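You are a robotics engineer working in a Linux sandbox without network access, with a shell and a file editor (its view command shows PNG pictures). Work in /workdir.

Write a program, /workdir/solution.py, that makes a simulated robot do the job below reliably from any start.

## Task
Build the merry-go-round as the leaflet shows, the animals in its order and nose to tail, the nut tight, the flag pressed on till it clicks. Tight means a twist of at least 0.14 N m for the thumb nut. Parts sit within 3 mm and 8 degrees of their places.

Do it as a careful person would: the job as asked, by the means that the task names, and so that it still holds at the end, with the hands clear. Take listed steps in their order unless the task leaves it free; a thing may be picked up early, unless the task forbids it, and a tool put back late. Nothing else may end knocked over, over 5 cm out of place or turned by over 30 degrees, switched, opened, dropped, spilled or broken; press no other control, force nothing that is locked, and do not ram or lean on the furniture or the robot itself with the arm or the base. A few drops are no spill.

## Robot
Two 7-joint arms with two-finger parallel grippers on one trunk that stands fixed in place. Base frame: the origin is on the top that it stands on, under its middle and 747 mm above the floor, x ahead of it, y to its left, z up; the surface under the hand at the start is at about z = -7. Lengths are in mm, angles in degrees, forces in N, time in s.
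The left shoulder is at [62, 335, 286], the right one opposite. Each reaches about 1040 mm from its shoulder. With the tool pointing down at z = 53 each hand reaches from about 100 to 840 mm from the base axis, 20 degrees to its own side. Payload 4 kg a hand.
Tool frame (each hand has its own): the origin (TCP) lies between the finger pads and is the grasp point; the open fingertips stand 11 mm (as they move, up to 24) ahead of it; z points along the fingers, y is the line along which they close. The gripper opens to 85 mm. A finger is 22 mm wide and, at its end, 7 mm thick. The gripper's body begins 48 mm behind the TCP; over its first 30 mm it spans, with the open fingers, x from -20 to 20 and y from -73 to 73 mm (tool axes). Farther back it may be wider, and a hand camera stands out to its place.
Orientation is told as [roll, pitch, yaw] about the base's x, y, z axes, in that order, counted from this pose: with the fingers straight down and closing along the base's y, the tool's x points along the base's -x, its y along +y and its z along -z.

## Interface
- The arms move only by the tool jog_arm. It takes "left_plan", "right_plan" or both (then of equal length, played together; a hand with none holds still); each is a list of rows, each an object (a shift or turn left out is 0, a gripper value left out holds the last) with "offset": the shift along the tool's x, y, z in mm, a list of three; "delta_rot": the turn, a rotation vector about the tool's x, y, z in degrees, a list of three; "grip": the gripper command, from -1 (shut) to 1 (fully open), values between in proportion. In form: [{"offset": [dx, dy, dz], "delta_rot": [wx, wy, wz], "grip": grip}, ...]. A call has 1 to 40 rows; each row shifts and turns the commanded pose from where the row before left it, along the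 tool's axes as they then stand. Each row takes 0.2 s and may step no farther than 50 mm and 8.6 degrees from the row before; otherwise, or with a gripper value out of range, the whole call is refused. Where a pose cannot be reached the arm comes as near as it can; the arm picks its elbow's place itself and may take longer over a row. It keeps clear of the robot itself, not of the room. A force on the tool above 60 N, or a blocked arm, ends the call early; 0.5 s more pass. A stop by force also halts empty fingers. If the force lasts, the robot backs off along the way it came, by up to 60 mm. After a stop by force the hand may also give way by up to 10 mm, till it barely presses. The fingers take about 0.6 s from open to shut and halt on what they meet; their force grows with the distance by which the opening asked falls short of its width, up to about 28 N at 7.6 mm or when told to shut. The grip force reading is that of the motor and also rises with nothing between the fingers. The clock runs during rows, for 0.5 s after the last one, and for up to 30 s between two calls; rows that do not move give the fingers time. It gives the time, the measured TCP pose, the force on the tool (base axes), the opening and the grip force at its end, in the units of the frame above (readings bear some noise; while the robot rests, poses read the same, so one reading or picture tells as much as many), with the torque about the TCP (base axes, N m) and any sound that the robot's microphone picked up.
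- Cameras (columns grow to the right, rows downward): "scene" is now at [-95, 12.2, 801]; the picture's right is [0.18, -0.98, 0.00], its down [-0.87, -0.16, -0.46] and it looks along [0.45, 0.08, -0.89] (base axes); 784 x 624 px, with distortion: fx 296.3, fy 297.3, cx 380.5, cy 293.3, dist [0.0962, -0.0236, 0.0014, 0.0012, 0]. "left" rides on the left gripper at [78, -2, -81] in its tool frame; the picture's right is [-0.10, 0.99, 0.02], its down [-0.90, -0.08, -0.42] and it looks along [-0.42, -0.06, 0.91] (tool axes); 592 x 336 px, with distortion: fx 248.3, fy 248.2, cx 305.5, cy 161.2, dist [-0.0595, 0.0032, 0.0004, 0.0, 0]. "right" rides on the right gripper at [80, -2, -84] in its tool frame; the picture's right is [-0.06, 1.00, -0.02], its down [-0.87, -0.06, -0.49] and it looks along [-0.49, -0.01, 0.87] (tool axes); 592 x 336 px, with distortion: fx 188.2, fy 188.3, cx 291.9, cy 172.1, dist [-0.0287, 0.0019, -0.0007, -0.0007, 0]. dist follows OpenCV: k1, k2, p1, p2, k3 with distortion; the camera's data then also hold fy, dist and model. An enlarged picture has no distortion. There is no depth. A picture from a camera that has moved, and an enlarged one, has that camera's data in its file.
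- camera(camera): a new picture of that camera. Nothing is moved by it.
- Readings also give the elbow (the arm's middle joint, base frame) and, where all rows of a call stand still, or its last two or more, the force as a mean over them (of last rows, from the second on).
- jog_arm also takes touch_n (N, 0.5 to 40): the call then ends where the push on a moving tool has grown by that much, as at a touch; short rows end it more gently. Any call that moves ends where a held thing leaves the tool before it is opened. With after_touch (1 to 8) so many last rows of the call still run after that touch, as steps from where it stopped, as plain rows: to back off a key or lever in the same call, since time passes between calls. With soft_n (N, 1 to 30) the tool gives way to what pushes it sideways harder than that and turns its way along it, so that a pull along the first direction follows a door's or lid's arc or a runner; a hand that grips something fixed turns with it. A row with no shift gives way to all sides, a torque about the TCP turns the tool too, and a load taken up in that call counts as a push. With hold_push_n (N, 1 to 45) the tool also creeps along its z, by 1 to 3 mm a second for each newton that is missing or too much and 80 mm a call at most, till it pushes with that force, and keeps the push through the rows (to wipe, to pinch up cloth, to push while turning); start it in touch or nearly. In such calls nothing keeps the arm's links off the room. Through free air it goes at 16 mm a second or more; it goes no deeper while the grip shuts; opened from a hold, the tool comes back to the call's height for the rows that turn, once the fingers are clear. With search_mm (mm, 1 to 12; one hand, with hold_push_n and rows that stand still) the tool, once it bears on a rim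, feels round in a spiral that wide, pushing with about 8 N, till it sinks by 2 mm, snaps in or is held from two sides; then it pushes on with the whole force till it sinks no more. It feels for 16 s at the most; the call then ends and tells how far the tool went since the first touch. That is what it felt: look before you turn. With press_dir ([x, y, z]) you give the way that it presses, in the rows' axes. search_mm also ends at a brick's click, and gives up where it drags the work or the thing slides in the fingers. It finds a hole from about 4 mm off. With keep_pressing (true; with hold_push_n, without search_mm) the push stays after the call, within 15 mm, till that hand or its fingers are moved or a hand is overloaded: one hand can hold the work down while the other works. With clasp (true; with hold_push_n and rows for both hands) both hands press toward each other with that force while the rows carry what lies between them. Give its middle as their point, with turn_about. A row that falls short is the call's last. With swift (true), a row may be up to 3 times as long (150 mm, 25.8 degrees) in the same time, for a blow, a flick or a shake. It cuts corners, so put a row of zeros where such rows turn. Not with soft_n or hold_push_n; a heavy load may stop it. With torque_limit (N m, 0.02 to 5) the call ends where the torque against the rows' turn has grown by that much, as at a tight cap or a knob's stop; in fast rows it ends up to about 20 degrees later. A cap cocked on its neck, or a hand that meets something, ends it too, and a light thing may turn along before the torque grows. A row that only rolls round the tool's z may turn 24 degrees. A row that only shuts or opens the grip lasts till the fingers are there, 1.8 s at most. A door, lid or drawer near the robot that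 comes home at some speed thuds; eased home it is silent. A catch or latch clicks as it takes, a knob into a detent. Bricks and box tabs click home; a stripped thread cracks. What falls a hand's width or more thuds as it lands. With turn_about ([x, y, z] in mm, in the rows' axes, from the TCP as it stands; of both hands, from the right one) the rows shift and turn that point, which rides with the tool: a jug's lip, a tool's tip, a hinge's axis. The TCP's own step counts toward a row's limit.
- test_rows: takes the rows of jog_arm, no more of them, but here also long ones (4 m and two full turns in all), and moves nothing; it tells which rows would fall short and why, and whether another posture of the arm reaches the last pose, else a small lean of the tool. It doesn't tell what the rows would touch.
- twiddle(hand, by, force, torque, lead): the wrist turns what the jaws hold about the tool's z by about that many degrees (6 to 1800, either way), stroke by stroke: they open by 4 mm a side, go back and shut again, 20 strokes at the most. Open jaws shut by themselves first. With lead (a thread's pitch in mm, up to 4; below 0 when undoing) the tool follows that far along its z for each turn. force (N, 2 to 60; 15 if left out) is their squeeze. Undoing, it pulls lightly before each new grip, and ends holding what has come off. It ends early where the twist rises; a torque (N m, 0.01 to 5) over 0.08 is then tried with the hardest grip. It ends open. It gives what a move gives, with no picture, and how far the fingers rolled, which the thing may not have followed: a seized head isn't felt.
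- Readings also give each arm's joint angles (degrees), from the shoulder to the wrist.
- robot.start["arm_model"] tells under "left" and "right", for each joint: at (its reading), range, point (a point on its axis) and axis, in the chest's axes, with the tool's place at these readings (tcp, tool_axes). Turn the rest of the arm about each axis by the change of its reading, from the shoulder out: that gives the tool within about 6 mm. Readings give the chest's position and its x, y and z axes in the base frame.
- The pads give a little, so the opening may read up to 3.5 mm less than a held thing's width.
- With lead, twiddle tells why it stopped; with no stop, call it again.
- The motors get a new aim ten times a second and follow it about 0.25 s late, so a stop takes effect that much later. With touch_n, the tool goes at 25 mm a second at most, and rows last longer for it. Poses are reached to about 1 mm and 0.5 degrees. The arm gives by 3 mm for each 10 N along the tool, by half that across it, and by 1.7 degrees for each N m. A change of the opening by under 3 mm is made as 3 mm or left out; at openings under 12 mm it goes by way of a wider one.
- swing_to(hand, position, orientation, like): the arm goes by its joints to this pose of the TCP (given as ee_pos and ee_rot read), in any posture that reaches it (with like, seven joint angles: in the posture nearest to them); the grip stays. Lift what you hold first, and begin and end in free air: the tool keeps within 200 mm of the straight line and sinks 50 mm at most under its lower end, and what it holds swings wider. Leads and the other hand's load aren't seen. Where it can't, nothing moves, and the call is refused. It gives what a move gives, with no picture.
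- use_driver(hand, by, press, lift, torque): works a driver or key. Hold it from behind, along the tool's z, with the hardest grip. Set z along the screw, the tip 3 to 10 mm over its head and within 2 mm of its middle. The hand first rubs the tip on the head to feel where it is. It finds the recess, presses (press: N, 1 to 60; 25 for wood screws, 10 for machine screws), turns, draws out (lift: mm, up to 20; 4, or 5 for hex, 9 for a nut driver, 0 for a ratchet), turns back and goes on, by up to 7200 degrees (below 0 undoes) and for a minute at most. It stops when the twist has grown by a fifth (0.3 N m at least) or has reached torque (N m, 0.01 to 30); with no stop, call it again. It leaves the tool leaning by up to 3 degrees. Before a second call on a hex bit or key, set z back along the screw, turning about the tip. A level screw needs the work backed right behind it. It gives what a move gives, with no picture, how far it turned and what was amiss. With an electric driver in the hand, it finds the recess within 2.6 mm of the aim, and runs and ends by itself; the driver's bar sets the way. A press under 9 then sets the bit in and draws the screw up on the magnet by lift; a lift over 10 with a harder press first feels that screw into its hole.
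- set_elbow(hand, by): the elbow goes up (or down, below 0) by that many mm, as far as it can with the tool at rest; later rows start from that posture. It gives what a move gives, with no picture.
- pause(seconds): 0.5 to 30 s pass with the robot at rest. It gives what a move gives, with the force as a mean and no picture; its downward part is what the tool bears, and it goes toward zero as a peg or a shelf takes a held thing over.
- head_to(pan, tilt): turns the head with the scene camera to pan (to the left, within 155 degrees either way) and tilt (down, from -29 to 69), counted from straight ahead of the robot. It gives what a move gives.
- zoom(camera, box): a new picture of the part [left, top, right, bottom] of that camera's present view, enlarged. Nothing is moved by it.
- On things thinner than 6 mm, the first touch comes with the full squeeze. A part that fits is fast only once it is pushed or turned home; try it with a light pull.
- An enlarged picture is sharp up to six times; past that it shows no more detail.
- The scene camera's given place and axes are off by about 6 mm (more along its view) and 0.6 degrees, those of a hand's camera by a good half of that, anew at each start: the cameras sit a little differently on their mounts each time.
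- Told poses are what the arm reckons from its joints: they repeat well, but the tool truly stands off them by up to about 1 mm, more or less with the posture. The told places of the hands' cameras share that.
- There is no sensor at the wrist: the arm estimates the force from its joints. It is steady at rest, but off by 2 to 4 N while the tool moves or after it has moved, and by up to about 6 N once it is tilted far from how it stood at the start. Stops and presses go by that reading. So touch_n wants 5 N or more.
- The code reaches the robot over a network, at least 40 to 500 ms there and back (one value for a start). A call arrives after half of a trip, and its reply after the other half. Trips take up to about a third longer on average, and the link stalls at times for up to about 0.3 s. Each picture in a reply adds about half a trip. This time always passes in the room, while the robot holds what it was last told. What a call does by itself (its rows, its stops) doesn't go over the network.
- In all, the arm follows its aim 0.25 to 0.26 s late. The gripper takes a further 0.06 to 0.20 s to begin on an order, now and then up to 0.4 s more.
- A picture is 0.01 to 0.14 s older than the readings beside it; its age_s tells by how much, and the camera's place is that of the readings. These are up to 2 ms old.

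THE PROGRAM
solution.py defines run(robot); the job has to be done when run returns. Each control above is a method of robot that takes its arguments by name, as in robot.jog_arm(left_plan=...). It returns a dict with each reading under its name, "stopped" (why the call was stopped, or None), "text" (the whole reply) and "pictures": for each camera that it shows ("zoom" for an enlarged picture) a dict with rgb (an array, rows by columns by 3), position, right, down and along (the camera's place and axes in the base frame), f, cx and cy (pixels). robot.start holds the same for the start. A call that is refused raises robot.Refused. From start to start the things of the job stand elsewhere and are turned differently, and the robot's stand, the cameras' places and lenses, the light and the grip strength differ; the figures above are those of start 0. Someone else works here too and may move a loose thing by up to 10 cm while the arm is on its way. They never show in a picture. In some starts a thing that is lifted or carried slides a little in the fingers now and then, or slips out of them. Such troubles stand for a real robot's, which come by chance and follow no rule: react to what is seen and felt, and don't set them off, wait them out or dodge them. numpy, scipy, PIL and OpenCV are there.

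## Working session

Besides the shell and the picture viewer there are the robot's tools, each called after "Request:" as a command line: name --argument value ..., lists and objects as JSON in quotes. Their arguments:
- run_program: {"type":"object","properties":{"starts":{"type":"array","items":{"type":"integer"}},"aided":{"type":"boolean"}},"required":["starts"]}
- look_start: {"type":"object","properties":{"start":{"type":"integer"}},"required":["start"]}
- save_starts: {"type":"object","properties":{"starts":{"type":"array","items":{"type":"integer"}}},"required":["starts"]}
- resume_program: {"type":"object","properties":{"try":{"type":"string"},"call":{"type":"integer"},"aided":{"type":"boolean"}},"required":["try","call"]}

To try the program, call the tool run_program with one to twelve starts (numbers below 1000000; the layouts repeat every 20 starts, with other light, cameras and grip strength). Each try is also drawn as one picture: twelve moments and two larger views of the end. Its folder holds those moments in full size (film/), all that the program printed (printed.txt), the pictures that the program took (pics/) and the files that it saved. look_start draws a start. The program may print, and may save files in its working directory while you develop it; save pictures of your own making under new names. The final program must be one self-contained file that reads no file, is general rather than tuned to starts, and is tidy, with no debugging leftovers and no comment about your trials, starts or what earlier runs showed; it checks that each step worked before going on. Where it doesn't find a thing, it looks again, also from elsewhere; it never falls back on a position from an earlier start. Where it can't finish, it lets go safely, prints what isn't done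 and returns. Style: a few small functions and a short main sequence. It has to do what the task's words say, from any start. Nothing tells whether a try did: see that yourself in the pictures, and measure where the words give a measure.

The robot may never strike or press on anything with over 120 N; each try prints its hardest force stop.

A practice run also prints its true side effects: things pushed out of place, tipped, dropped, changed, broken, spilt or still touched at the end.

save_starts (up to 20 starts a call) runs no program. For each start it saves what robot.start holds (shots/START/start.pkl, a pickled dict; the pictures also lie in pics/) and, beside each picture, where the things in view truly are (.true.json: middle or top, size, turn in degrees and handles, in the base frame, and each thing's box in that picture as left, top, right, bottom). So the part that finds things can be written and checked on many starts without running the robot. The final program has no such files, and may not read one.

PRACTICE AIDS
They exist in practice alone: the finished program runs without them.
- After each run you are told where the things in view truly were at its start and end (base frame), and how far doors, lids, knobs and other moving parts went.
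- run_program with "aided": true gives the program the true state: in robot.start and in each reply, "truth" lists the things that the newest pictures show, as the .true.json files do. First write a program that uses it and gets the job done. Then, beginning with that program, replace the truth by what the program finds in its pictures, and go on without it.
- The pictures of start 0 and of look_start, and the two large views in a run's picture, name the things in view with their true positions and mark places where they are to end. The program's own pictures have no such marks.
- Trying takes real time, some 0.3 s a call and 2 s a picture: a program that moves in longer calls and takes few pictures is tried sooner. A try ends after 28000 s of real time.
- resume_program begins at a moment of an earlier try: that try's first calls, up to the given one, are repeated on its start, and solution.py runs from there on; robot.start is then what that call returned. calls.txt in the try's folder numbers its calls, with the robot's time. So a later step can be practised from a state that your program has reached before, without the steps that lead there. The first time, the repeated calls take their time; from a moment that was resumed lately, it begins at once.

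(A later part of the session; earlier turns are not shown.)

```bash
cd /workdir && cat src/e_room.py src/f_hand.py
```

```text
# ---------------------------------------------------------------- the room

HEIGHTS = {'base': 0, 'collar': 20, 'deck': 30, 'column': 58, 'roof': 102, 'nut': 134, 'flag': 150}
ROD_TIP = 161


def plane(height):
    """A grid of points over the table."""
    return np.mgrid[-40:640:2.0, -700:720:2.0, :1].transpose(3, 1, 2, 0)[0] + [0, 0, height]


class Room:
    """What is known about the table and the things on it."""

    def __init__(self):
        self.things = {name: Thing(name) for name in SHAPES}
        self.known, self.built, self.order = set(), ['base'], list(ANIMALS)
        self.table, self.sides, self.growths = -5.0, (-460, 460), (0.93, 1, 1.07)
        arm = [Solid(rectangle(0, 50, -20, 400)), block(112, 112, 30, shift(z=10))]
        mast = [Solid(rectangle(0, 60, -20, 900)), block(145, 110, 80, shift(12, 0, 170))]
        self.fixtures = [Thing('arm', 1, shift(60, y), arm) for y in (-330, 330)] + [Thing('mast', 1, shift(), mast)]

    def __getitem__(self, name):
        return self.things[name]

    @property
    def anchor(self):
        """The topmost of the large discs on the rod: it shows where the merry-go-round stands."""
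        return self[[name for name in self.built if name in ('base', 'deck', 'roof')][-1]]

    def others(self, *names):
        """All that is known but the named things; the animals that are built in count as a part of the deck."""
        names += tuple(name for name in self.built if name in ANIMALS)
        return [self[name] for name in SHAPES if name in self.known and name not in names] + self.fixtures

    def count_built(self, name, built):
        self.built = [part for part in self.built if part != name] + [name] * built
        riders = [SHAPES[animal][0].at(slot) for animal, slot in zip(self.order, DECK_SLOTS) if animal in self.built]
        self.things['deck'] = Thing('deck', self['deck'].scale, self['deck'].pose, SHAPES['deck'] + riders)

    @contextmanager
    def without(self, names):
        known, self.known = self.known, self.known - set(names)
        yield
        self.known = known

    def gap(self, thing, *ignored):
        """How far a thing is from the nearest other one, up to 30 mm."""
        return min(other.distance(thing.points, 30).min(initial=30) for other in self.others(thing.name, *ignored))

    def put(self, thing):
        self.things[thing.name] = thing
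        self.known.add(thing.name)

    def move_built(self, motion):
        for name in self.built:
            self.put(self[name].at(motion @ self[name].pose))

    def note(self, thing):
        """Takes over a new sighting; what is built moves as one."""
        if thing.name == self.anchor.name and self.anchor.pose is not None:
            self.move_built(level(thing.pose) @ inv(level(self.anchor.pose)))
        self.put(thing)

    def measure(self, base):
        """Takes the table's height and extent and the size of the kit from the base."""
        self.table, self.growths = base.pose[2, 3], (1,)
        self.sides = min(-460, base.pose[1, 3] - 620), max(460, base.pose[1, 3] + 560)
        self.note(base)
        for name in SHAPES.keys() - {'leaflet'}:
            self[name].scale = base.scale

    def note_tub(self, picture):
        """Makes an obstacle of the blue tub that stands behind the parts, and of all that is behind it."""
        grid = plane(self.table + 100)
        blue = cv2.medianBlur(np.uint8(sample(likeness(picture.rgb, 'base'), picture.project(grid)) > 0.8), 5)
        blue[grid[..., 1] < self['base'].middle[1] + 100] = 0
        for contour in cv2.findContours(cv2.dilate(blue.T, None, iterations=5), cv2.RETR_EXTERNAL, cv2.CHAIN_APPROX_NONE)[0]:
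            if np.ptp(contour[..., 1]) > 120:
                corners = cv2.approxPolyDP(contour, 2, True)
                outline = cv2.convexHull(np.int32(np.r_[corners, corners + [125, 0]]))[:, 0] @ [2, 2j]
                self.fixtures.append(Thing('tub', 1, shift(*grid[0, 0]), [slab(outline, 100)]))

    def seat(self, name):
        """The pose of a part in the finished merry-go-round."""
        scale = self['base'].scale
        if name in ANIMALS:
            return level(self['deck'].pose) @ scaled(DECK_SLOTS[self.order.index(name)], scale)
        return shift(*self.anchor.pose[:3, 3]) @ shift(z=(HEIGHTS[name] - HEIGHTS[self.anchor.name]) * scale)

    def ground(self, point, name):
        """The height of the top on which a thing would rest at a point."""
        plumb = np.r_[point[:2], self.table] + np.c_[50:-0.1:-0.2] * [0, 0, 1]
        inside = plumb[:, 2] < self.table + 0.1
        for top in self.others(name):
            if top.name in ('rack', 'base', 'deck', 'roof') and name not in ('rack', 'base', 'leaflet'):
                inside |= top.distance(plumb, 1) < 0.1
        return self[name].pose[2, 3] if name in self.built[1:] else plumb[inside.argmax(), 2]

    def spots(self, picture, name):
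        """The likeliest places of a thing by its colour, leaving out what is known to be something else."""
        hue, radius, place = PATCHES[name]
        grid = plane(self.table + place[2])
        like = sample(likeness(picture.rgb, name) * picture.clear, picture.project(grid))
        patch = cv2.GaussianBlur(like, (0, 0), radius / 4) - cv2.GaussianBlur(like, (0, 0), radius * 0.8)
        peaks = (patch == cv2.dilate(patch, np.ones((radius, radius)))) & (patch > 0.05)
        last = self['rack' if name in ANIMALS and self[name].pose is None else name]
        away = 0 if last.pose is None else np.minimum(last.distance(grid[peaks], 200), 200)
        spots = grid[peaks][np.argsort(-patch[peaks] / (away + 100))]
        rays = spots[:, None] + unit(picture.eye - spots)[:, None] * np.c_[-30:400:5]
        mimics = [other for other in self.others(name, 'rack') if other.name not in PATCHES or other.name == 'leaflet'
                  or other.name != 'horse' and np.cos(np.radians(PATCHES[other.name][0] - (hue or 0))) > 0.85]
        return spots[np.all([other.distance(rays, 5).min(1, initial=9) > 3 for other in mimics], axis=0)]

    def guesses(self, picture, name, spot):
        """A thing in each pose in which it might show its colour at a spot."""
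        sight, ground = picture.eye - spot, self.ground(spot, name)
        for way, growth in product(self[name].resting_ways(), self.growths if name == 'base' else [1]):
            patch = apply(way, np.multiply(PATCHES[name][2], self[name].scale))
            place = spot + sight * (ground + patch[2] - spot[2]) / sight[2]
            yield self[name].at(shift(*(place - patch)) @ way, growth)


# ---------------------------------------------------------------- the hands

def fingertip(opening):
    """How far the fingertips stand ahead of the tool's origin."""
    return np.interp(opening, [0, 30, 50, 70, 85], [24.5, 23.5, 21, 16.5, 11.5])


def spaced(start, end, spacing):
    return np.linspace(start, end, int(np.max(np.abs(np.subtract(end, start))) / spacing) + 2)


@lru_cache(None)
def gripper(opening):
    """Points that fill the gripper, piece by piece, from cross-sections (z, x from and to, y from and to)."""
    tip, half = fingertip(opening), opening / 2
    finger = [(tip, -11, 11, half, half + 7), (tip - 7, -11, 11, half, half + 13.5), (tip - 37, -11, 11, half, half + 14),
              (tip - 44, -19.5, 19.5, half + 4, 35 + opening * 0.4), (tip - 93, -19.5, 19.5, 8, 65 + opening / 11)]
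    body = [(-48, -30, 30, 0, 20), (-78, -38, 38, 0, 38), (-84, -55, 40, 0, 30), (-125, -55, 45, 0, 38),
            (-140, -46, 75, 0, 46), (-350, -46, 55, 0, 46)]
    camera = [(-80, 66, 98, 0, 16), (-112, 40, 98, 0, 16)]
    pieces = []
    for part, side in product((finger, body, camera), (-1, 1)):
        for near, far in zip(part, part[1:]):
            gap = 4 + (tip - near[0]) / 14
            pieces.append(np.array([(x, y * side, z) for z, *sides in spaced(near, far, gap)
                                    for x, y in product(spaced(*sides[:2], gap), spaced(*sides[2:], gap))]))
    return pieces


class Hand:
    """An arm with its gripper and camera. The pose of a held thing is kept in the tool's frame."""

    def __init__(self, robot, room, name):
        self.robot, self.room, self.name, self.side = robot, room, name, 1 if name == 'left' else -1
        self.shoulder = np.array([60, 330 * self.side, 286])
        self.limits = np.array([[-95 + 18 * self.side, -40, 20, -165, 12, -186], [95 + 18 * self.side, 110, 141, 165, 112, 186]])
        self.parking = tool_at((400, 370 * self.side, 350), 180, 0)
        self.held = self.partner = None
        self.clicked = False
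        self.read(robot.start)
        self.lens = robot.camera(camera=name)['pictures'][name]
        camera = shift(*self.lens['position'])
        camera[:3, :3] = np.c_[self.lens['right'], self.lens['down'], self.lens['along']]
        self.mount, self.grey = inv(self.pose) @ from_vector(to_vector(camera)), None

    def read(self, reply):
        place, angles = reply[self.name + '_ee_pos'], reply[self.name + '_ee_rot']
        self.pose = shift(*place) @ turn('xyz', angles) @ turn('y', 180)
        self.opening, self.joints = reply[self.name + '_gripper_width'], reply[self.name + '_joint angles']

    @property
    def down(self):
        return (-self.pose[2, :3]).tolist()

    def call(self, control, **arguments):
        try:
            reply = control(**arguments)
        except self.robot.Refused as refusal:
            raise Trouble(f'the robot refused: {refusal}') from None
        self.read(reply)
        self.clicked |= any(sound in reply['text'].partition('heard')[2] for sound in ('snap', 'click'))
        if self.held and ('left the tool' in reply['text'] or self.opening < 4):
            name, self.held = self.held.name, None
            raise Trouble(f'the {name} slipped out of the fingers')
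        return reply

    def jog(self, rows, **options):
        return self.call(self.robot.jog_arm, **{self.name + '_plan': rows}, **options)

    def open(self, opening):
        self.held = None
        self.jog([{'grip': float(opening / 42.5 - 1)}])

    def follow(self, poses, step, **options):
        """Goes through poses in rows of at most step mm; tells whether a touch that it felt for ended that."""
        rows = []
        for start, end in zip([self.pose, *poses], poses):
            way = to_vector(inv(start) @ end)
            stops = [from_vector(way * share) for share in spaced(0, 1, 1 / max(norm(way[:3]) / step, norm(way[3:]) / 8, 0.5))]
            rows += [to_vector(inv(a) @ b).tolist() for a, b in zip(stops, stops[1:])]
        for first in range(0, len(rows), 40):
            reply = self.jog([{'offset': row[:3], 'delta_rot': row[3:]} for row in rows[first:first + 40]], **options)
            if reply['stopped'] and not options and 'left the tool' not in reply['text']:
                raise Trouble(f'the {self.name} hand was stopped on its way')
            if reply['stopped']:
                return True
        return False

    def miss(self, pose):
        return norm(to_vector(inv(self.pose) @ pose))

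    def move(self, pose, step=12, within=0.3):
        """Goes straight to a pose through free air."""
        for _ in range(3):
            if self.miss(pose) > within:
                self.follow([pose], step)
        if self.miss(pose) > 3:
            raise Trouble(f'the {self.name} hand fell short of its aim')

    def feel(self, pose, step):
        """Goes slowly towards a pose; tells whether it touched something."""
        return self.follow([pose], step, touch_n=7)

    def swing(self, pose):
        """Goes to a pose by the joints, into the posture that the plans count on."""
        like = np.insert(posture(self.shoulder, pose) * [-self.side, 1, 1, self.side, 1, self.side], 2, 0)
        angles = Rotation.from_matrix((pose @ turn('y', 180))[:3, :3]).as_euler('xyz', degrees=True)
        self.call(self.robot.swing_to, hand=self.name, position=pose[:3, 3].tolist(), orientation=angles.tolist(),
                  like=like.tolist())

    def strain(self, poses, slack=0):
        """How near poses bring the joints to their ends; infinite if the arm cannot pass through them."""
        joints = np.unwrap([posture(self.shoulder, pose) for pose in poses], period=360, axis=0)
        joints[:, 5] -= 360 * round((joints[:, 5].min() + joints[:, 5].max()) / 720)
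        spare = np.minimum(joints - self.limits[0], self.limits[1] - joints).min(0)
        if spare.min() < -slack or abs(np.diff(joints, axis=0)).max(initial=0) > 120:
            return np.inf
        return np.exp(-spare / 12).sum()

    def crowding(self, poses, opening, margin=0):
        """How near the hand comes to things at some poses; infinite if it would not clear them."""
        own = np.concatenate(gripper(round(opening)))[::5 if margin else 1]
        load = self.held.points if self.held else own[:0]
        need = margin + 0.8 + np.r_[(fingertip(opening) - own[:, 2]) / 22, [0] * len(load)]
        points = np.array([apply(pose, np.r_[own, load]) for pose in poses])
        y, z = points[..., 1], points[..., 2]
        walls = np.minimum(y - self.room.sides[0], self.room.sides[1] - y) + np.r_[[margin] * len(own), [99] * len(load)]
        parked = self.partner.parking[:3, 3]
        gaps = [walls, z - self.room.table, np.maximum(self.side * (y - parked[1]) - 60, parked[2] - 30 - z)]
        gaps += [thing.distance(points, 25 + margin) for thing in self.room.others()]
        tightness = np.array([(gap / need).min() for gap in gaps])
        return np.inf if tightness.min() < 1 else (tightness ** -2).sum()

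    def clear_way(self, goal, margin):
        """The lowest clear path to a goal: straight up, across by the joints and straight down."""
        def rises(pose):
            for height in 0, 15, 30, 60, 100, 140, 180, 230, 290:
                above = shift(z=height) @ pose
                if self.strain([pose, above], 5) + self.crowding([above], self.opening, margin) < np.inf:
                    yield height, posture(self.shoulder, above)
        for (_, start), (_, end) in sorted(product(rises(self.pose), rises(goal)), key=lambda ends: ends[0][0] + ends[1][0]):
            start[5] += 360 * round((self.joints[6] * self.side - start[5]) / 360)  # the wrist may be past half a turn
            path = [forward(self.shoulder, joints) for joints in spaced(start, end, 2.2)]
            if self.crowding(path, self.opening, margin - 0.5) < np.inf:
                return path

    def travel(self, goal, within=2):
        """Goes to a pose by a way that is clear of all that is known, with the other hand out of the way."""
        if self.miss(goal) < 5:
            return self.move(goal, within=within)
        if goal is not self.parking:
            self.partner.travel(self.partner.parking)
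        path = self.clear_way(goal, 25 if self.held else 10) or self.clear_way(goal, 6) or self.clear_way(goal, 0.5)
        if path is None:
            raise Trouble(f'the {self.name} hand has no clear way')
        self.move(path[0], within=2)
        self.follow(path[3:-1:3] + path[-1:], 40)
        if abs(np.sin(np.radians(self.joints[1])) * self.joints[2]) > 12:
            self.call(self.robot.set_elbow, hand=self.name, by=150)
        self.move(goal, within=within)

    def blinds(self, pose, with_held=True, depth=83):
        """The front pieces of the gripper at a pose, and what it holds, as clouds of points."""
        pieces = [piece for piece in gripper(round(self.opening)) if piece[:, 2].min() > -depth]
        return [apply(pose, piece) for piece in pieces + ([self.held.points] if self.held and with_held else [])]

    def picture(self, point=None, radius=0, blinds=None):
        """A picture of the camera's whole view, or of what lies within a radius of a point."""
        size = np.array(self.lens['rgb'].shape[1::-1])
        middle = half = size / 2
        if point is not None:
            local = apply(inv(self.pose @ self.mount), point)
            ray = np.clip(local[:2] / max(local[2], 1), -2, 2)
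            ray *= np.polyval([self.lens['dist'][1], self.lens['dist'][0], 1], ray @ ray)
            half = size * np.clip(radius * self.lens['f'] / max(local[2], 1) / size[1], 1 / 12, 1 / 2)
            middle = np.clip(ray * self.lens['f'] + [self.lens['cx'], self.lens['cy']], half, size - half)
        box = [round(edge) for edge in np.r_[middle - half, middle + half]]
        data = self.robot.zoom(camera=self.name, box=box)['pictures']['zoom']
        if self.grey is None:
            self.grey = np.median(data['rgb'][:200, 150:450], axis=(0, 1))
        return Picture(self, data, self.pose, blinds or self.blinds(self.pose))

    def portrait(self, thing, blinds=None):
        return self.picture(thing.middle, thing.size.max() / 2 + 18, blinds)
```

```bash
cd /workdir && cat src/g_find.py
```

```text
# ---------------------------------------------------------------- finding things

def lookouts(hand, ahead):
    """Tool poses from which the camera looks over the table, or ahead at the leaflet."""
    if ahead:
        return [tool_at((380, y * hand.side, 390), 0, 35) for y in (10, 110)]
    places = (400, 370, 180, 0), (330, 330, 180, 10), (410, 120, 180, 0), (400, 220, 130, 10), (330, 300, 250, 0)
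    return [tool_at((x, y * hand.side, 350), yaw * hand.side, lean) for x, y, yaw, lean in places]


def post(hand):
    """A parking pose from which the camera looks across at the merry-go-round."""
    aside = np.array([110, 300 * hand.side, 0])
    return tool_at(hand.room['base'].middle + aside + [0, 0, 230], bearing(-aside), 30)


def spot(hand, overview, name):
    """Enlarges the likeliest places of a thing in an overview, and notes it if one of them shows it."""
    room, found = hand.room, []
    for place in room.spots(overview, name)[:4]:
        guesses = list(room.guesses(overview, name, place))
        reach = max(14, PATCHES[name][1] * 0.8)
        picture = hand.picture(guesses[0].middle, room[name].size.max() / 2 + reach + 8)
        seen = recognise(picture, guesses, reach, room.others(name))
        found += [(score, thing) for score, thing in seen if name == 'leaflet' or picture.tint(thing) > 0.15]
        if any(score > 0.8 for score, _ in found):
            break
    if found:
        room.note(max(found, key=itemgetter(0))[1])


def search(hand, *names):
    """Finds things anywhere on the table: from where the hands are, then from one lookout after another."""
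    room, hands, ahead = hand.room, (hand, hand.partner), 'leaflet' in names
    room.known -= set(names)
    stations = [(each, each.pose) for each in hands if not ahead]
    for each, pose in stations + [(each, pose) for each in hands for pose in lookouts(each, ahead)]:
        each.travel(pose)
        overview = each.picture()
        for name in names:
            if name not in room.known:
                spot(each, overview, name)
        if room.known.issuperset(names):
            return
    raise Trouble('not found: ' + ', '.join(name for name in names if name not in room.known))


def go_to_see(hand, thing, options):
    """Goes to that one of some (cost, tool pose) options that suits best for a picture of a thing."""
    def surcharge(pose):
        cost = hand.strain([pose, shift(z=100) @ pose])
        if cost < np.inf:
            cost += hand.crowding([pose], hand.opening, 5 if hand.held else 25)
        if cost < np.inf:
            view = Picture(hand, hand.lens, pose, hand.blinds(pose))
            cost += 4 - 4 * len(view.outline(thing, hand.room.others(thing.name))[0]) / len(thing.visible_edges(view.eye)[0])
            if thing.name in ANIMALS:  # seen edge on, head and tail look much the same
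                cost += 5 * max(0, 0.3 - abs(unit(view.eye - thing.middle) @ thing.pose[:3, 1]))
        return cost
    pose = cheapest(options, surcharge)
    if pose is None:
        raise Trouble(f'there is no view of the {thing.name}')
    hand.travel(pose)


def viewpoints(hand, thing, earlier, aside=0, leans=(-50, -27, 0, 15, 30)):
    """Costs and tool poses that aim the camera at a thing, or aside of it; cheap if unlike earlier pictures."""
    now = posture(hand.shoulder, hand.pose)
    for yaw, lean, farther in product(range(0, 360, 20), leans, (0, 60, 130)):
        tool = tool_at((0, 0, 0), yaw, lean)
        eye, sight = (tool @ hand.mount)[:3, 3], (tool @ hand.mount)[:3, :3] @ unit([aside, 0, 1])
        pose = shift(*(thing.middle - sight * (215 + thing.size.max() / 3 + farther) - eye)) @ tool
        alike = sum(max(0, 0.6 - norm(sight - unit(thing.middle - picture.eye))) for picture in earlier)
        yield 6 * alike + farther / 120 + abs(lean - 8) / 70 + abs(posture(hand.shoulder, pose) - now).max() / 200, pose


def look(hand, name, earlier, *style):
    """A picture of a thing from a new side, and its likeliest poses; if it is gone, it is found anew."""
    room, earlier = hand.room, list(earlier)
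    for _ in range(4):
        if name not in room.known:
            search(hand, name)
        thing = room[name]
        go_to_see(hand, thing, viewpoints(hand, thing, earlier, *style))
        picture = hand.portrait(thing)
        patch = apply(thing.pose, np.multiply(PATCHES[name][2], thing.scale))
        found = recognise(picture, [thing, *room.guesses(picture, name, patch)], 14, room.others(name))
        if found:
            room.note(found[0][1])
            return picture, [thing for _, thing in found]
        earlier.append(picture)
        room.known.discard(name)
    raise Trouble(f'the {name} cannot be made out')


def locate(hand, name):
    """Measures the pose of a thing from two sides."""
    room = hand.room
    views = [look(hand, name, [])]
    for _ in range(4):
        views.append(look(hand, name, [picture for picture, _ in views]))
        pictures, found = zip(*views[-2:])
        middle = crossing([picture.eye for picture in pictures], [things[0].middle for things in found])
        score, thing = max((fit(guess.at(shift(*(middle - guess.middle)) @ guess.pose), pictures, (3, 3, 3, 8, 8, 8), 2.5,
                                room.others(name)) for things in found for guess in things[:2]), key=itemgetter(0))
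        if min(picture.score(thing, room.others(name)) for picture in pictures) > SEEN - 0.05:
            return room.note(thing)
    raise Trouble(f'the views of the {name} do not agree')


def glance(hand, thing, spread):
    """Corrects the pose of a thing from where the hand is; tells whether it is still about there."""
    picture, others = hand.portrait(thing), hand.room.others(thing.name)
    spin = 180 // len(thing.alike()) if thing.name == 'deck' else 0
    slid = sorted((picture.slide(thing.at(thing.pose @ turn('z', yaw)), 6, 1.5) for yaw in range(-spin, spin + 1, 3)),
                  key=itemgetter(0))
    score, seen = max((fit(guess, [picture], spread, 2, others) for _, guess in [(0, thing)] + slid[-3:]), key=itemgetter(0))
    if score > SEEN - 0.1:
        hand.room.note(seen)
    return score > SEEN - 0.1


def calibrate(hand, size_spread):
    """Finds how the camera truly sits on the hand, from views of the base that have to agree."""
    room, told, matches = hand.room, hand.mount, []

    def change(values):
        hand.mount = told @ from_vector(values)
        return room['base'].at(shift(*values[6:9]) @ level(room['base'].pose), 1 + values[9])

    for style in list(product((-0.6, 0.6), ((0, 15), (-50, -40)))) * 6:
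        before = room['base']
        picture, _ = look(hand, 'base', [match[0] for match in matches], *style)
        if norm((room['base'].middle - before.middle)[:2]) > 20:
            matches = []
        matches += picture.match(room['base'], 0.7)
        if len(matches) == 8:
            base = solve(change, (3, 3, 5, 0.35, 0.35, 0.35, 20, 20, 20, size_spread), matches)
            if min(match[0].score(base) for match in matches) > SEEN - 0.1:
                return room.measure(base)
            matches, hand.mount = matches[4:], told
    raise Trouble(f'the views of the {hand.name} camera do not agree')


ICONS = (110.5, 0, 257), (190.5, 0, 257), (-129.5, 0, 172), (-49.5, 0, 172)  # of the leaflet's four animal steps


def read_leaflet(hand):
    """The animals in the order in which the leaflet's steps show them."""
    for pose in lookouts(hand, True):
        hand.travel(pose)
        spot(hand, hand.picture(), 'leaflet')
        shares = []
        for icon in apply(hand.room['leaflet'].pose @ SHEET, ICONS):
            picture = hand.picture(icon, 30)
            pixels = picture.project(icon) + np.mgrid[-9:10, -9:10].T * picture.focal / norm(icon - picture.eye)
            shares.append([0 if name == 'horse' else likeness(sample(picture.rgb, pixels), name, 45).mean() for name in ANIMALS])
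        steps, animals = linear_sum_assignment(shares, maximize=True)
        if sorted(np.array(shares)[steps, animals])[1] > 0.05:
            return [ANIMALS[k] for k in animals]
    raise Trouble('the leaflet cannot be read')
```

```bash
cd /workdir && cat src/h_build.py src/m_main.py
```

```text
# ---------------------------------------------------------------- handling the parts

def animal_holds(x, z, length):
    """By the flanks if it stands or has tipped onto an end; by nose and tail if it lies on its side."""
    return ([(shift(along, 0, 14), 10) for along in (-16, -10, 10, 16)]
            + [(shift(6 * end, 0, 25) @ turn('y', -60 * end), 10) for end in (-1, 1)]
            + [(shift(x, 0, z) @ turn('XZ', [side, 90]) @ shift(z=-3.5), length) for side in (-90, 90)])


def lying_hold(x, z, yaw, width):
    return shift(x, 0, z) @ turn('YZ', [-90, yaw]), width


# Where a part can be held: the place of the pads' lowest corners, with z up and y across the jaws, and its width there.
HOLDS = {
    'collar': [(shift(z=1.8), 26), lying_hold(11, 13, 0, 26)],
    'deck': [(shift(z=13) @ turn('z', yaw), 30) for yaw in range(0, 90, 18)],
    'column': [(shift(z=25), 22), lying_hold(9, 36, 0, 22), lying_hold(9, 22, 90, 44)],
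    'roof': [(shift(z=22), 30)],
    'nut': [(shift(z=3), 28), lying_hold(12, 16, 0, 28)],
    'flag': [(shift(z=4), 18), lying_hold(7, 13, 0, 18), lying_hold(6, 6, 0, 18), lying_hold(3, 23, 90, 46)],
    'horse': animal_holds(0.5, 34, 50), 'elephant': animal_holds(2, 26, 46),
    'parrot': animal_holds(14.5, 43, 18), 'fish': animal_holds(0, 33, 48),
}
LEANS = 0, -7, 7, -14, 14, -22, 22, -29, 29, -36, 36, -43, 43, -50, 50, -56
SHORT_OF_SEAT = {'nut': 8, 'flag': 2}  # how high they rest before they are screwed or pressed home
DABS = (0, 0), (0, 0), (1.5, 0), (-1.5, 0), (0, 1), (0, -1), (3, 0), (-3, 0), (1.5, 1), (-1.5, -1), (1.5, -1), (-1.5, 1)
BACK = shift(z=-35)  # from a grip to where the fingers are clear of the part


def grips(thing):
    """Ways to hold a thing as it lies: cost, tool pose in its frame, width, opening and the poses that it applies to."""
    for hold, width in HOLDS[thing.name]:
        width, poses = width * thing.scale, [pose for pose in thing.alike() if tilt(pose @ hold) < 38]
        for yaw, lean, play in product((0,) if len(poses) == 18 or thing.name == 'deck' else (0, 180), LEANS, (14, 6)):
            off = np.clip(lean / 3, -8, 8)
            tool = tool_at((0, 0, (11 - abs(off)) * np.sin(np.radians(abs(lean)))), yaw, lean) @ shift(-off, 0, -fingertip(width))
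            grip = scaled(hold, thing.scale) @ tool
            lever = norm(apply(grip, [0, 0, 15])[:2]) if tilt(hold) < 45 else 0
            yield abs(lean + 15) / 60 + 1.5 * (play < 10) + (lever / 20) ** 2, grip, width, width + play, poses


def stances(hand, poses, opening):
    """Cost, joint angles and pose for those tool poses that the hand can come to, leave and lift a part from."""
    for pose in poses:
        cost = hand.strain([pose @ BACK, pose, shift(z=max(60, 260 - pose[2, 3])) @ pose])
        if cost < np.inf:
            cost += hand.crowding([pose, pose @ scaled(BACK, 0.4), pose @ BACK], opening)
        if cost < np.inf:  # clutter that has no model stands at the far side of the table
            yield cost + max(0, apply(pose, [40, 0, -120])[0] - 430) / 80, posture(hand.shoulder, pose), pose


def takes(hand, thing):
    """The grips by which the hand can take a thing, easiest first, each with its stances."""
    options = [(cost, grip, width, opening, list(stances(hand, [pose @ grip for pose in poses], opening)))
               for cost, grip, width, opening, poses in grips(thing)]
    return sorted((option for option in options if option[-1]), key=itemgetter(0))


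def plan(hand, options, goals):
    """The cost of the easiest take that brings the thing to a goal, and its tool poses, width and opening."""
    best = np.inf, None
    for cost, grip, width, opening, picks in options:
        places = stances(hand, [goal @ grip for goal in goals if cost + 1 < best[0]], opening)
        for start, end in product(picks, places):
            total = cost + start[0] + end[0] + abs(start[1] - end[1]).max() / 120
            if total < best[0]:
                best = total, (start[2], end[2], width, opening)
    return best


def stopover(hand, thing, options, seats):
    """A plan that puts a thing on the rack, in a slot if it can, so that another grip takes it on from there."""
    room, taker, rack = hand.room, nearer_hand(hand, 'rack'), level(hand.room['rack'].pose)
    way = thing.at(max(thing.resting_ways(), key=lambda way: way[2, :3] @ thing.pose[2, :3]))
    tops = [rack @ scaled(shift(x, y, 14), thing.scale) @ turn('z', yaw) @ shift(*-way.middle[:2]) @ way.alike()[0]
            for x, y, yaw in product((-5, -35), range(90, -91, -45), range(0, 360, 30))
            if thing.name not in ANIMALS or tilt(way.pose) > 80]
    slots = [rack @ scaled(slot, thing.scale) @ turn('z', yaw) for slot, yaw in product(RACK_SLOTS, (0, 180))]
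    slots = [slot for slot in slots if thing.name in ANIMALS and room.gap(thing.at(slot), 'rack') > 5]
    for stop in slots + [top for top in tops if room.gap(thing.at(top), 'rack') > 22]:
        first = plan(hand, options, [stop])[1]
        if first and plan(taker, takes(taker, thing.at(stop)), seats + (slots if tilt(stop) > 20 else []))[1]:
            return first


def nearer_hand(hand, name):
    return hand if (hand.room[name].middle[1] - hand.room.anchor.middle[1] - 60) * hand.side > 0 else hand.partner


def reach(hand, name, pose, opening):
    """Brings the fingers to a thing, after a last look from just in front of it."""
    room, before = hand.room, hand.room[name]
    hand.open(opening)
    hand.travel(pose @ BACK)
    if not glance(hand, before, (1, 1, 0.05, 0.05, 0.05, 0.5)):
        raise Trouble(f'the {name} is no longer where it was')
    pose = room[name].pose @ inv(before.pose) @ pose
    hand.move(pose @ BACK)
    if hand.feel(pose, 4) and hand.miss(pose) > 4:
        raise Trouble(f'the fingers met something on their way to the {name}')


def pick(hand, name, pose, width, opening):
    reach(hand, name, pose, opening)
    hand.open(0)
    if abs(hand.opening - width) > 5:
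        raise Trouble(f'the fingers missed the {name}')
    hand.held = hand.room[name].at(inv(hand.pose) @ hand.room[name].pose)
    hand.room.known.discard(name)


def side_view(hand, held):
    """A picture of a held thing from the other hand, set right by where that one sees the merry-go-round."""
    room, partner = hand.room, hand.partner
    partner.open(85)
    blinds = partner.blinds(partner.pose) + hand.blinds(hand.pose, False, 130)
    score, seen = nudge(room.anchor, partner.portrait(room.anchor, blinds), 3, room.others(room.anchor.name) + [held])
    picture = partner.portrait(held, blinds)
    if score > SEEN:
        picture.tool = shift(*(room.anchor.middle - seen.middle)) @ picture.tool
    return picture


def check_hold(hand):
    """Looks from both hands how the held thing sits between the fingers: it may have slid or swung."""
    held, pads = hand.held.at(hand.pose @ hand.held.pose), hand.pose @ shift(z=18)
    pictures = hand.portrait(held, hand.blinds(hand.pose, False)), side_view(hand, held)
    slid = [held.at(shift(z=z) @ pads @ shift(x) @ turn('y', swing) @ inv(pads) @ held.pose)
            for x, z, swing in product((-3, 0, 3), range(-22, 5, 2), range(-24, 25, 6))]
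    slid.sort(key=lambda guess: sum(picture.slide(guess, 0, 2)[0] for picture in pictures))
    fits = [fit(guess, pictures, (1.5, 0.5, 1.5, 0.7, 3, 0.7), 2, hand.room.others(), hand.pose) for guess in [held] + slid[-8:]]
    _, best = max(fits, key=lambda pair: pair[0] - norm(pair[1].middle - held.middle) / 150)
    score, seen = nudge(best, pictures[0], 1)
    if score > SEEN - 0.1:
        hand.held = seen.at(inv(hand.pose) @ seen.pose)


def check_holder(hand, name, hover):
    """Looks past the held thing at what it is to go onto, from as near to a pose above that as may be."""
    room, planned = hand.room, hand.room[name].pose
    for _ in range(3):
        above = shift(*(room[name].pose - planned)[:2, 3]) @ hover
        aside = [(0, 0, 0)] + list(product((50, 110, 190), range(0, 360, 45), (10, 70)))
        go_to_see(hand, room[name], [((r + z) / 130, shift(*apply(turn('z', yaw), [r, 0, z])) @ above) for r, yaw, z in aside])
        if glance(hand, room[name].at(level(room[name].pose)), (3, 3, 0, 0, 0, 2)):
            return
        search(hand, name)
    raise Trouble(f'the {name} cannot be made out')


def lower(hand, depth, on_rod=False):
    """Lowers the held thing, feeling its way where it catches on the rod; tells whether it rests at about that depth."""
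    height = hand.pose[2, 3] - depth
    for searches in range(3 * on_rod, -1, -1):
        touched = hand.feel(shift(z=height - 8 - hand.pose[2, 3]) @ hand.pose, 2.5 if on_rod else 1.3)
        if hand.pose[2, 3] < height + (10 if depth > 50 else 4):
            return touched
        if searches:
            hand.jog([{}] * 3, hold_push_n=8, search_mm=4, press_dir=hand.down)
    return False


def place(hand, holder, goal, opening):
    """Sets the held thing down at a pose on a holder, straight from above, and lets go."""
    room, name = hand.room, hand.held.name
    on_rod = holder != 'rack' and name not in ANIMALS
    rise = room.table + ROD_TIP * hand.held.scale + 20 - goal[2, 3] if on_rod else 30
    goal = inv(level(room[holder].pose)) @ shift(z=rise) @ goal

    def hover():
        return level(room[holder].pose) @ goal @ shift(*offset) @ inv(hand.held.pose)

    for offset in [(0, 0)] * 3 if on_rod else DABS:
        check_holder(hand, holder, hover())
        hand.travel(hover())
        check_hold(hand)
        glance(hand, room[holder], (1, 1, 0, 0, 0, 1))
        hand.move(hover(), within=0.2)
        if lower(hand, rise, on_rod):
            room.put(hand.held.at(hand.pose @ hand.held.pose))
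            hand.open(opening)
            return hand.move(hand.pose @ BACK, within=2)
        hand.move(shift(z=hover()[2, 3] - hand.pose[2, 3]) @ hand.pose, within=2)
    raise Trouble(f'the {name} does not go home')


def touches(point, leans):
    """Tool poses that bring the shut fingertips to just above a point."""
    return [tool_at(point + [0, 0, 4], yaw, lean) @ shift(-np.clip(lean / 2, -9, 9), 0, -fingertip(0))
            for yaw, lean in product(range(0, 360, 20), leans)]


def stroke(hand, name, poses):
    """Draws a thing along under the shut fingertips, which follow poses that lie just above it."""
    reach(hand, name, poses[0], 0)
    hand.feel(shift(z=-10) @ hand.pose, 1)
    lowered = shift(*(hand.pose - poses[0])[:3, 3])
    hand.follow([lowered @ pose for pose in poses[1:]], 4, hold_push_n=6, press_dir=hand.down)
    hand.move(shift(z=20) @ hand.pose, within=2)


def turning_stroke(hand, angles):
    """The first of some angles by which a hand can turn the deck, with that hand and its tool poses."""
    room, axis = hand.room, hand.room['deck'].pose[:3, 3]
    rim = apply(room['deck'].pose, np.array([60, 0, 10]) * room['deck'].scale)
    tips = [tip for yaw in range(0, 360, 45) for tip in touches(apply(orbit(axis, yaw), rim), (0, -22, 22))]
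    starts = sorted(((cost, each, tip) for each in (hand, hand.partner) for cost, _, tip in stances(each, tips, 0)),
                    key=itemgetter(0))
    with room.without(room.built):  # what is built keeps its distance, as it turns with the hand
        for angle, (_, each, tip) in product(angles, starts):
            arc = [orbit(axis, part) @ tip for part in spaced(0, angle, 15)]
            if each.strain(arc) < 4 and each.crowding(arc + [arc[-1] @ BACK], 0) < np.inf:
                return angle, each, arc


def turn_deck(hand, name, options):
    """Turns the deck, if that is worth it, so that an animal's slot comes to where it is easiest to get at."""
    room, axis, costs = hand.room, hand.room['deck'].pose[:3, 3], {}
    for angle in range(0, 360, 15):
        costs[(angle + 180) % 360 - 180] = plan(hand, options, [room.seat(name)])[0] + min(angle, 360 - angle) / 450
        room.move_built(orbit(axis, 15))
    better = sorted((angle for angle in costs if costs[angle] + 1 < costs[0]), key=costs.get)
    way = better and turning_stroke(hand, better)
    if way:
        angle, hand, arc = way
        stroke(hand, 'deck', arc)
        room.move_built(orbit(axis, angle))
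        locate(hand, 'deck')


def carry(hand, name):
    """Takes a part to its seat or, where no grip serves at both ends, to a stopover; tells whether there was a way."""
    room, thing = hand.room, hand.room[name]
    options = takes(hand, thing)
    if name in ANIMALS:
        turn_deck(hand, name, options)
    seats = thing.at(room.seat(name) @ shift(z=SHORT_OF_SEAT.get(name, 0))).alike()
    if name == 'deck':
        seats = [seat @ turn('z', yaw) for seat, yaw in product(seats, range(0, 90, 18))]
    holder, way = room.anchor.name, plan(hand, options, seats)[1]
    if way is None:
        holder, way = 'rack', stopover(hand, thing, options, seats)
    if way:
        start, end, width, opening = way
        pick(hand, name, start, width, opening)
        place(hand, holder, end @ inv(start) @ thing.pose, opening)
    return bool(way)


def drag(hand, name):
    """Draws a part that cannot be gripped into the open; tells whether there was a way."""
    room, thing = hand.room, hand.room[name]
    top = thing.points[thing.points[:, 2] > thing.points[:, 2].max() - 2].mean(0)
    tips = touches(top, LEANS) if np.ptp(thing.points[:, 2]) < 38 else []
    options = [(cost - tilt(pose) / 20, pose) for cost, _, pose in stances(hand, tips, 0)]
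    moves = [shift(*apply(turn('z', yaw), [35, 0, 0])) for yaw in range(0, 360, 20)]
    for move in sorted(moves, key=lambda move: -room.gap(thing.at(shift(z=1) @ move @ thing.pose)) - move[0, 3] / 4)[:6]:
        pose = cheapest(options, lambda pose: 0 if any(stances(hand, [move @ pose], 0)) else np.inf)
        if pose is not None:
            stroke(hand, name, [pose, move @ pose])
            return True
    return False


def is_seated(hand, name, above=0):
    """Looks whether a part sits where it belongs, or at most so much higher."""
    room = hand.room
    locate(hand, name)
    if norm((room[name].middle - room.seat(name)[:3, 3])[:2]) < 120:
        glance(hand, room.anchor, (3, 3, 0, 0, 0, 2))
    errors = [to_vector(inv(room.seat(name)) @ pose) for pose in room[name].alike()]
    return any(norm(e[:2]) < 3 and -3 < e[2] < above + 3 and norm(e[3:6 if name in ANIMALS else 5]) < 8 for e in errors)


def let_go(hand):
    """Puts a held thing back where it was taken and draws the hand away."""
    if hand.held:
        origin = hand.room[hand.held.name].pose @ inv(hand.held.pose)
        hand.travel(shift(z=20) @ origin, 0.3)
        lower(hand, 20, 4)
    if hand.pose[2, 3] < 250:
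        hand.open(min(85, hand.opening + 8))
        hand.move(hand.pose @ BACK, within=2)


# ---------------------------------------------------------------- the job

TORQUE = 0.2  # N m, safely over the 0.14 that count as tight


def prepare(left, right):
    """Parks the hands, calibrates their cameras, reads the leaflet and finds the parts."""
    for hand in left, right:
        hand.move(shift(z=370 - hand.pose[2, 3]) @ hand.pose, 40, 2)
    for hand in left, right:
        hand.swing(hand.parking)
        hand.picture()
    search(right, 'leaflet')
    right.travel(lookouts(right, False)[2])
    search(right, 'base')
    calibrate(right, 0.05)
    left.room.note_tub(left.picture())
    right.room.order = read_leaflet(right)
    calibrate(left, 0.0005)
    left.travel(left.parking)
    search(right, 'deck', 'roof', 'rack', 'column', *ANIMALS, 'collar', 'nut', 'flag')
    left.parking, right.parking = post(left), post(right)


def mount(hand, name):
    """Brings a part nearer to its seat unless it is seen to be there; tells whether it was."""
    room = hand.room
    room.count_built(name, False)
    if is_seated(hand, name, SHORT_OF_SEAT.get(name, 0)):
        room.count_built(name, True)
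        return True
    if not any(means(each, name) for means, each in product((carry, drag), (hand, hand.partner))):
        raise Trouble(f'the {name} cannot be taken as it lies')
    return False


def reach_from_above(hand, name, point, opening):
    options = list(stances(hand, [tool_at(point, yaw, 0) @ shift(z=-fingertip(opening)) for yaw in range(0, 360, 20)], opening))
    if not options:
        raise Trouble(f'the {name} is out of reach')
    reach(hand, name, min(options, key=itemgetter(0))[2], opening)


def tighten(hand, name):
    """Screws the nut down; tells whether it took the twist and is seen to sit on the roof."""
    nut = hand.room[name]
    reach_from_above(hand, name, nut.middle - [0, 0, 2], nut.size[0] + 14)
    tight = any('rose to the torque' in hand.call(hand.robot.twiddle, hand=hand.name, by=720, torque=TORQUE, lead=1.25)['text']
                for _ in range(5))
    hand.move(hand.pose @ BACK, within=2)
    return is_seated(hand, name) and tight


def press(hand, name):
    """Presses on the flag's pole, harder and harder; tells whether it clicked and is seen to sit on the rod."""
    flag = hand.room[name]
    if not hand.clicked:
        reach_from_above(hand, name, apply(flag.pose, [0, 0, flag.size[2] + 3]), 0)
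        hand.feel(hand.pose @ shift(z=8), 1)
        for force in range(12, 46, 4):
            if not hand.clicked:
                hand.jog([{}] * 6, hold_push_n=force)
        hand.move(hand.pose @ BACK, within=2)
    return is_seated(hand, name) and hand.clicked


def attempt(hand, step, name):
    """Goes at a step until it is seen to have worked; tells whether it has."""
    for _ in range(8):
        try:
            if step(nearer_hand(hand, name), name):
                return True
        except Trouble as trouble:
            print(f'Trying again: {trouble}.')
            for each in hand, hand.partner:
                with suppress(Trouble):
                    let_go(each)
    return False


def run(robot):
    room = Room()
    left, right = Hand(robot, room, 'left'), Hand(robot, room, 'right')
    left.partner, right.partner = right, left
    try:
        prepare(left, right)
        steps = [(mount, name) for name in ('collar', 'deck', *room.order, 'column', *room.order, 'roof', 'nut')]
        steps += [(tighten, 'nut'), (mount, 'flag'), (press, 'flag')]
        while steps and attempt(right, *steps[0]):
            steps.pop(0)
        print('Not done: ' + ', '.join(f'{step.__name__} {name}' for step, name in steps) if steps else 'All done.')
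        for hand in left, right:
            hand.travel(hand.parking)
    except Trouble as trouble:
        print(f'Stopped: {trouble}.')
```

```bash
cd /workdir && cat ex/log.py; echo ------; cat t28.py; echo -----; cat lg.sh; echo ----; cat sh.py; echo ---; cat ed.py; ls runs | tail -8; nproc
```

```text
# ======== development logging
import pickle,builtins,sys,time,traceback
np.set_printoptions(precision=1,suppress=True,linewidth=200)
_f=open('log.txt','w',buffering=1); _S={'t':0,'depth':0,'T':{},'n':0}; _P=[]
def _log(*a): builtins.print(f"{_S['t']:.0f}"+' '*_S['depth'],*a,file=_f)
def print(*a): _log('PRINT',*a); builtins.print(*a)
def _yl(P): return int((bearing(P[:,1])+90)%360-180),int(round(np.degrees(np.arctan2(-P[2,0],-P[2,2]))))
def _err(t):
    T=_S['T'].get(t.name); s=f"{t.middle} y{bearing(t.pose[:,0]):.0f} t{tilt(t.pose):.1f}"
    return s+(f" err{t.middle-T['centre']} y{T['yaw']:.0f} t{T['tilt']}" if T else '')
class _Rob:
    def __init__(s,r): s.r=r; s.start=r.start; s.Refused=r.Refused
    def __getattr__(s,n):
        def f(**k):
            _S['n']+=1
            try: r=getattr(s.r,n)(**k)
            except s.Refused as e: _log('REFUSED',n,e); raise
            _S['t']=r.get('time_s',_S['t'])
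            if n in('zoom','camera'): _S['T']={**_S['T'],**{t['name'].split()[-1]:t for t in r.get('truth',[])}}; return r
            _S['T']={}
            h=k.get('hand') or ('left' if 'left_plan' in k else 'right')
            x=[l for l in r['text'].split('\n') if not l.startswith(('left','right','chest','head','time_s','truth'))]
            x=' '.join(x).replace('the force on the tool changed by as much as was asked','TOUCH').replace("; the commanded pose now lies on the row's line, as far along as the tool got",'')
            if r['stopped'] or n!='jog_arm' or len(k)>1 or 'heard' in x or 'reach' in x: _log(f"#{_S['n']}",n,[a for a in k if a not in('hand','left_plan','right_plan')],np.array(r[h+'_ee_pos']),'F',np.array(r[h+'_contact_force']),'w',r[h+'_gripper_width'],x[:260])
            return r
        return f
def _wrap(name,after=None,owner=None):
    f=getattr(owner,name) if owner else globals()[name]
    def g(*a,**k):
        _S['depth']+=1
        try: r=f(*a,**k)
        except Trouble as e: _S['depth']-=1; _log(name,'TROUBLE',e); raise
        _S['depth']-=1
        if after: _log(name,after(r,*a,**k))
        return r
    g.__name__=name
    setattr(owner,name,g) if owner else globals().__setitem__(name,g)
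_pic=Hand.picture
def _picture(h,*a,**k):
    p=_pic(h,*a,**k); p.k=len(_P); st=[f.name for f in traceback.extract_stack() if f.name not in('g','_picture','portrait','<genexpr>')]
    if len(_P)%20==19: pickle.dump(_P,open('log.pkl','wb'))
    if len(_P)>400: raise SystemError('too many pictures')
    _P.append(dict(k=p.k,n=_S['n'],t=_S['t'],hand=h.name,tool=h.pose,mount=h.mount,grey=h.grey,opening=h.opening,f=p.focal,c=p.centre,stack=st[-3:],fits=[],table=h.room.table,built=list(h.room.built),
        held=h.held and (h.held.name,h.held.scale,h.held.pose),known=set(h.room.known),things={n:(t.scale,t.pose) for n,t in h.room.things.items()},truth=_S['T'])); return p
Hand.picture=_picture
_fit=fit
def fit(thing,pictures,*a,**k):
    r=_fit(thing,pictures,*a,**k)
    for p in pictures: _P[p.k]['fits'].append((r[0],r[1].name,r[1].scale,r[1].pose,len(pictures)))
    return r
_best=lambda n=1:f"p{len(_P)-1} {max([f[0] for f in _P[-1]['fits'] if f[4]>=n],default=0):.2f}"
_wrap('spot',lambda r,h,o,n:f"{h.name[0]} {n} {_best()} "+(_err(h.room[n]) if n in h.room.known else 'NO'))
_wrap('look',lambda r,h,n,*e:f"{n} {_yl(h.pose)} {_best()} {_err(h.room[n])}")
_wrap('locate',lambda r,h,n:f"{n} {_best(2)} {_err(h.room[n])}")
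_wrap('glance',lambda r,h,t,*s:f"{t.name} {r} {_best()} d{h.room[t.name].middle-t.middle} y{bearing(h.room[t.name].pose[:,0]):.1f}")
_wrap('calibrate',lambda r,h,s:f"{h.name} s={h.room['base'].scale:.3f} table {h.room.table:.1f} {_err(h.room['base'])}")
_wrap('read_leaflet',lambda r,h:r)
_wrap('pick',lambda r,h,n,*a:f"{n} {_yl(h.pose)} w{h.opening} {h.held.middle}")
_wrap('check_hold',lambda r,h:f"p{len(_P)-3} own{_P[-3]['fits'][-1][0]:.2f} both{_P[-1]['fits'][0][0]:.2f}>{_best()[-4:]} fix{_P[-2]['fits'][0][0]:.2f}{(h.room.anchor.pose-_P[-2]['fits'][0][3])[:3,3]} d{to_vector(inv(_P[-3]['held'][2])@h.held.pose)} {_err(h.held.at(h.pose@h.held.pose))}")
_wrap('lower',lambda r,h,z,*a:f"{r} {_yl(h.pose)}")
_wrap('place',lambda r,h,holder,*a:holder)
_wrap('is_seated',lambda r,h,n,*a:f"{n} {r} {min((to_vector(inv(h.room.seat(n))@p) for p in h.room[n].alike()),key=norm)}")
_wrap('travel',None,Hand)
_wrap('stroke',lambda r,h,n,P:f'{n} {h.name} {_yl(P[0])} {_yl(P[-1])} {len(P)}')
_wrap('note_tub',lambda r,room,p:[f.box[:,:2].ravel() for f in room.fixtures[3:]]+[_S['T'].get('tub',{}).get(k) for k in('centre','size')],Room)
_wrap('drag',lambda r,h,n:f'{n} {r} {_yl(h.pose)}')
_run=run
def run(robot):
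    t0=time.process_time()
    try: _run(_Rob(robot))
    except Exception: _log(traceback.format_exc()); builtins.print('CRASH',traceback.format_exc()[-300:])
    finally: _log('END cpu',int(time.process_time()-t0),'pics',len(_P),'calls',_S['n']); pickle.dump(_P,open('log.pkl','wb'))
------
from sh import *
r=Run(29,6); true=turn('ZY',[-170,112])
ups=[turn('XY',[roll,p]) for roll,n in ((0,12),(30,10),(-30,10),(60,6),(-60,6),(90,1),(-90,1)) for p in np.arange(n)*360/n]
ang=lambda t:int(norm(to_vector(inv(true)@t.pose)[3:]))
def spin(t,R): return t.at(shift(*t.middle)@R@shift(*-t.middle)@t.pose)
n=0
for k in range(85,200):
    d=r.P[k]
    if 'horse' not in d['truth'] or d['stack'][-1] not in('look','spot'): continue
    p=r.get(k); c=np.array(d['truth']['horse']['centre']); u=p.project(c)
    if norm(u-[296,168])>90: continue
    room=p.hand.room; h=room['horse']; O=room.others('horse'); t0=time.time()
    mid=c+[5,-6,0]-unit(p.eye-c)*10
    G=[h.at(shift(*mid)@turn('z',y)@U@shift(*-h.box.mean(0)*h.scale)) for U in ups for y in range(0,360,20)]
    o=[k,d['stack'][-1],round(p.sharpness(G[0]),1),'true',round(fit(h.at(shift(*c)@true@shift(*-h.box.mean(0)*h.scale)),[p],(5,5,5,3,3,5),2.5,O)[0],2)]
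    R=sorted((p.slide(g,15,3) for g in G),key=itemgetter(0))[::-1]; o+=['rank',next(i for i,(s,t) in enumerate(R) if ang(t)<25)]
    R=[max((p.slide(spin(t,from_vector(np.r_[0,0,0,v])),3.4,1.7) for v in product((-10,0,10),repeat=3)),key=itemgetter(0)) for s,t in R[:20]]
    R.sort(key=itemgetter(0),reverse=True); o+=[next((i for i,(s,t) in enumerate(R) if ang(t)<25),None)]
    F=sorted((fit(t,[p],(5,5,5,5,5,5),2.5,O) for s,t in R[:6]),key=itemgetter(0),reverse=True)
    print(*o,[(round(float(s),2),ang(t)) for s,t in F[:4]],int(time.time()-t0),flush=True); n+=1
    if n>13: break
-----
cat $(ls -d runs/${1:+$(printf %03d $1)}*${2:+_start$2} | tail -1)/log.txt | sed "s/\([^ ]\)  */\1 /g; s/\[ /[/g; s/ \]/]/g; s/jog_arm //; s/'//g; s/hold_push_n, search_mm, press_dir/search/; s/the [a-z]* tool went since the first touch/went/; s/stopped in row [0-9]* ([a-z]* hand)//; s/; the commanded pose is now the measured one//; s/it sank and bears again, or is held from two sides/SANK/; s/\. / /g; s/\.\]/]/g" | grep -v "${X:-look \|set_elbow\|swing_to\|spot }" | cut -c1-260
----
from dev import *
class Run:
    def __init__(s,a,b):
        s.dir=sorted(glob.glob(f'/workdir/runs/{int(a):03d}_start{b}'))[-1]; s.P=pickle.load(open(s.dir+'/log.pkl','rb'))
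        s.files=sorted(glob.glob(s.dir+'/pics/*zoom*.png'),key=lambda f:int(f.split('/')[-1].split('_')[0]))
    def get(s,k):
        d=s.P[k]; h=Hand.__new__(Hand); h.name,h.pose,h.mount,h.grey,h.opening=d['hand'],d['tool'],d['mount'],d['grey'],d['opening']
        h.held=d['held'] and Thing(*d['held']); room=h.room=Room(); room.table,room.known,room.built,room.growths=d['table'],set(d['known']),list(d['built']),(1,)
        for n,(sc,pose) in d['things'].items(): room[n].scale,room[n].pose=sc,pose
        room.order=['horse','elephant','parrot','fish']; room.count_built('x',False)
        p=Picture(h,dict(rgb=cv2.imread(s.files[k])[...,::-1],f=d['f'],cx=d['c'][0],cy=d['c'][1]),h.pose,h.blinds(h.pose,'check_hold' not in d['stack'])); p.d=d
        p.best=max(d['fits'],key=lambda f:f[0]+f[4],default=None); p.thing=p.best and room[p.best[1]].at(p.best[3]); return p
if __name__=='__main__':
    ims=[]; cols=int(sys.argv[1])
    for a in sys.argv[2:]:
        if ':' in a: r=Run(*a.split(':')); continue
        p=r.get(int(a)); im=draw(p,*([p.thing] if p.best else []),others=p.hand.room.others(p.best[1]) if p.best else [])
        cv2.putText(im,f"{a} {p.d['stack'][-1]} {p.best[1]} {p.best[0]:.2f}" if p.best else a,(3,20),0,.7,(0,0,255),2); ims.append(im)
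    mont(ims,'v/a.png',cols,min(592,1260//cols))
---
def sub(f,*pairs):
    p=[x for x in __import__('glob').glob('/workdir/src/*.py')+__import__('glob').glob('/workdir/ex/*.py') if f in x.split('/')[-1]]; assert len(p)==1,p; p=p[0]; s=open(p).read()
    for a,b in zip(pairs[::2],pairs[1::2]):
        if isinstance(a,tuple):
            i=s.index(a[0]); j=s.index(a[1],i) if a[1] else len(s); s=s[:i]+b+s[j:]
        else:
            assert a in s,a; s=s.replace(a,b)
    open(p,'w').write(s)
029_start13
029_start15
029_start19
029_start3
029_start4
029_start6
030_start6
031_start6
2
```

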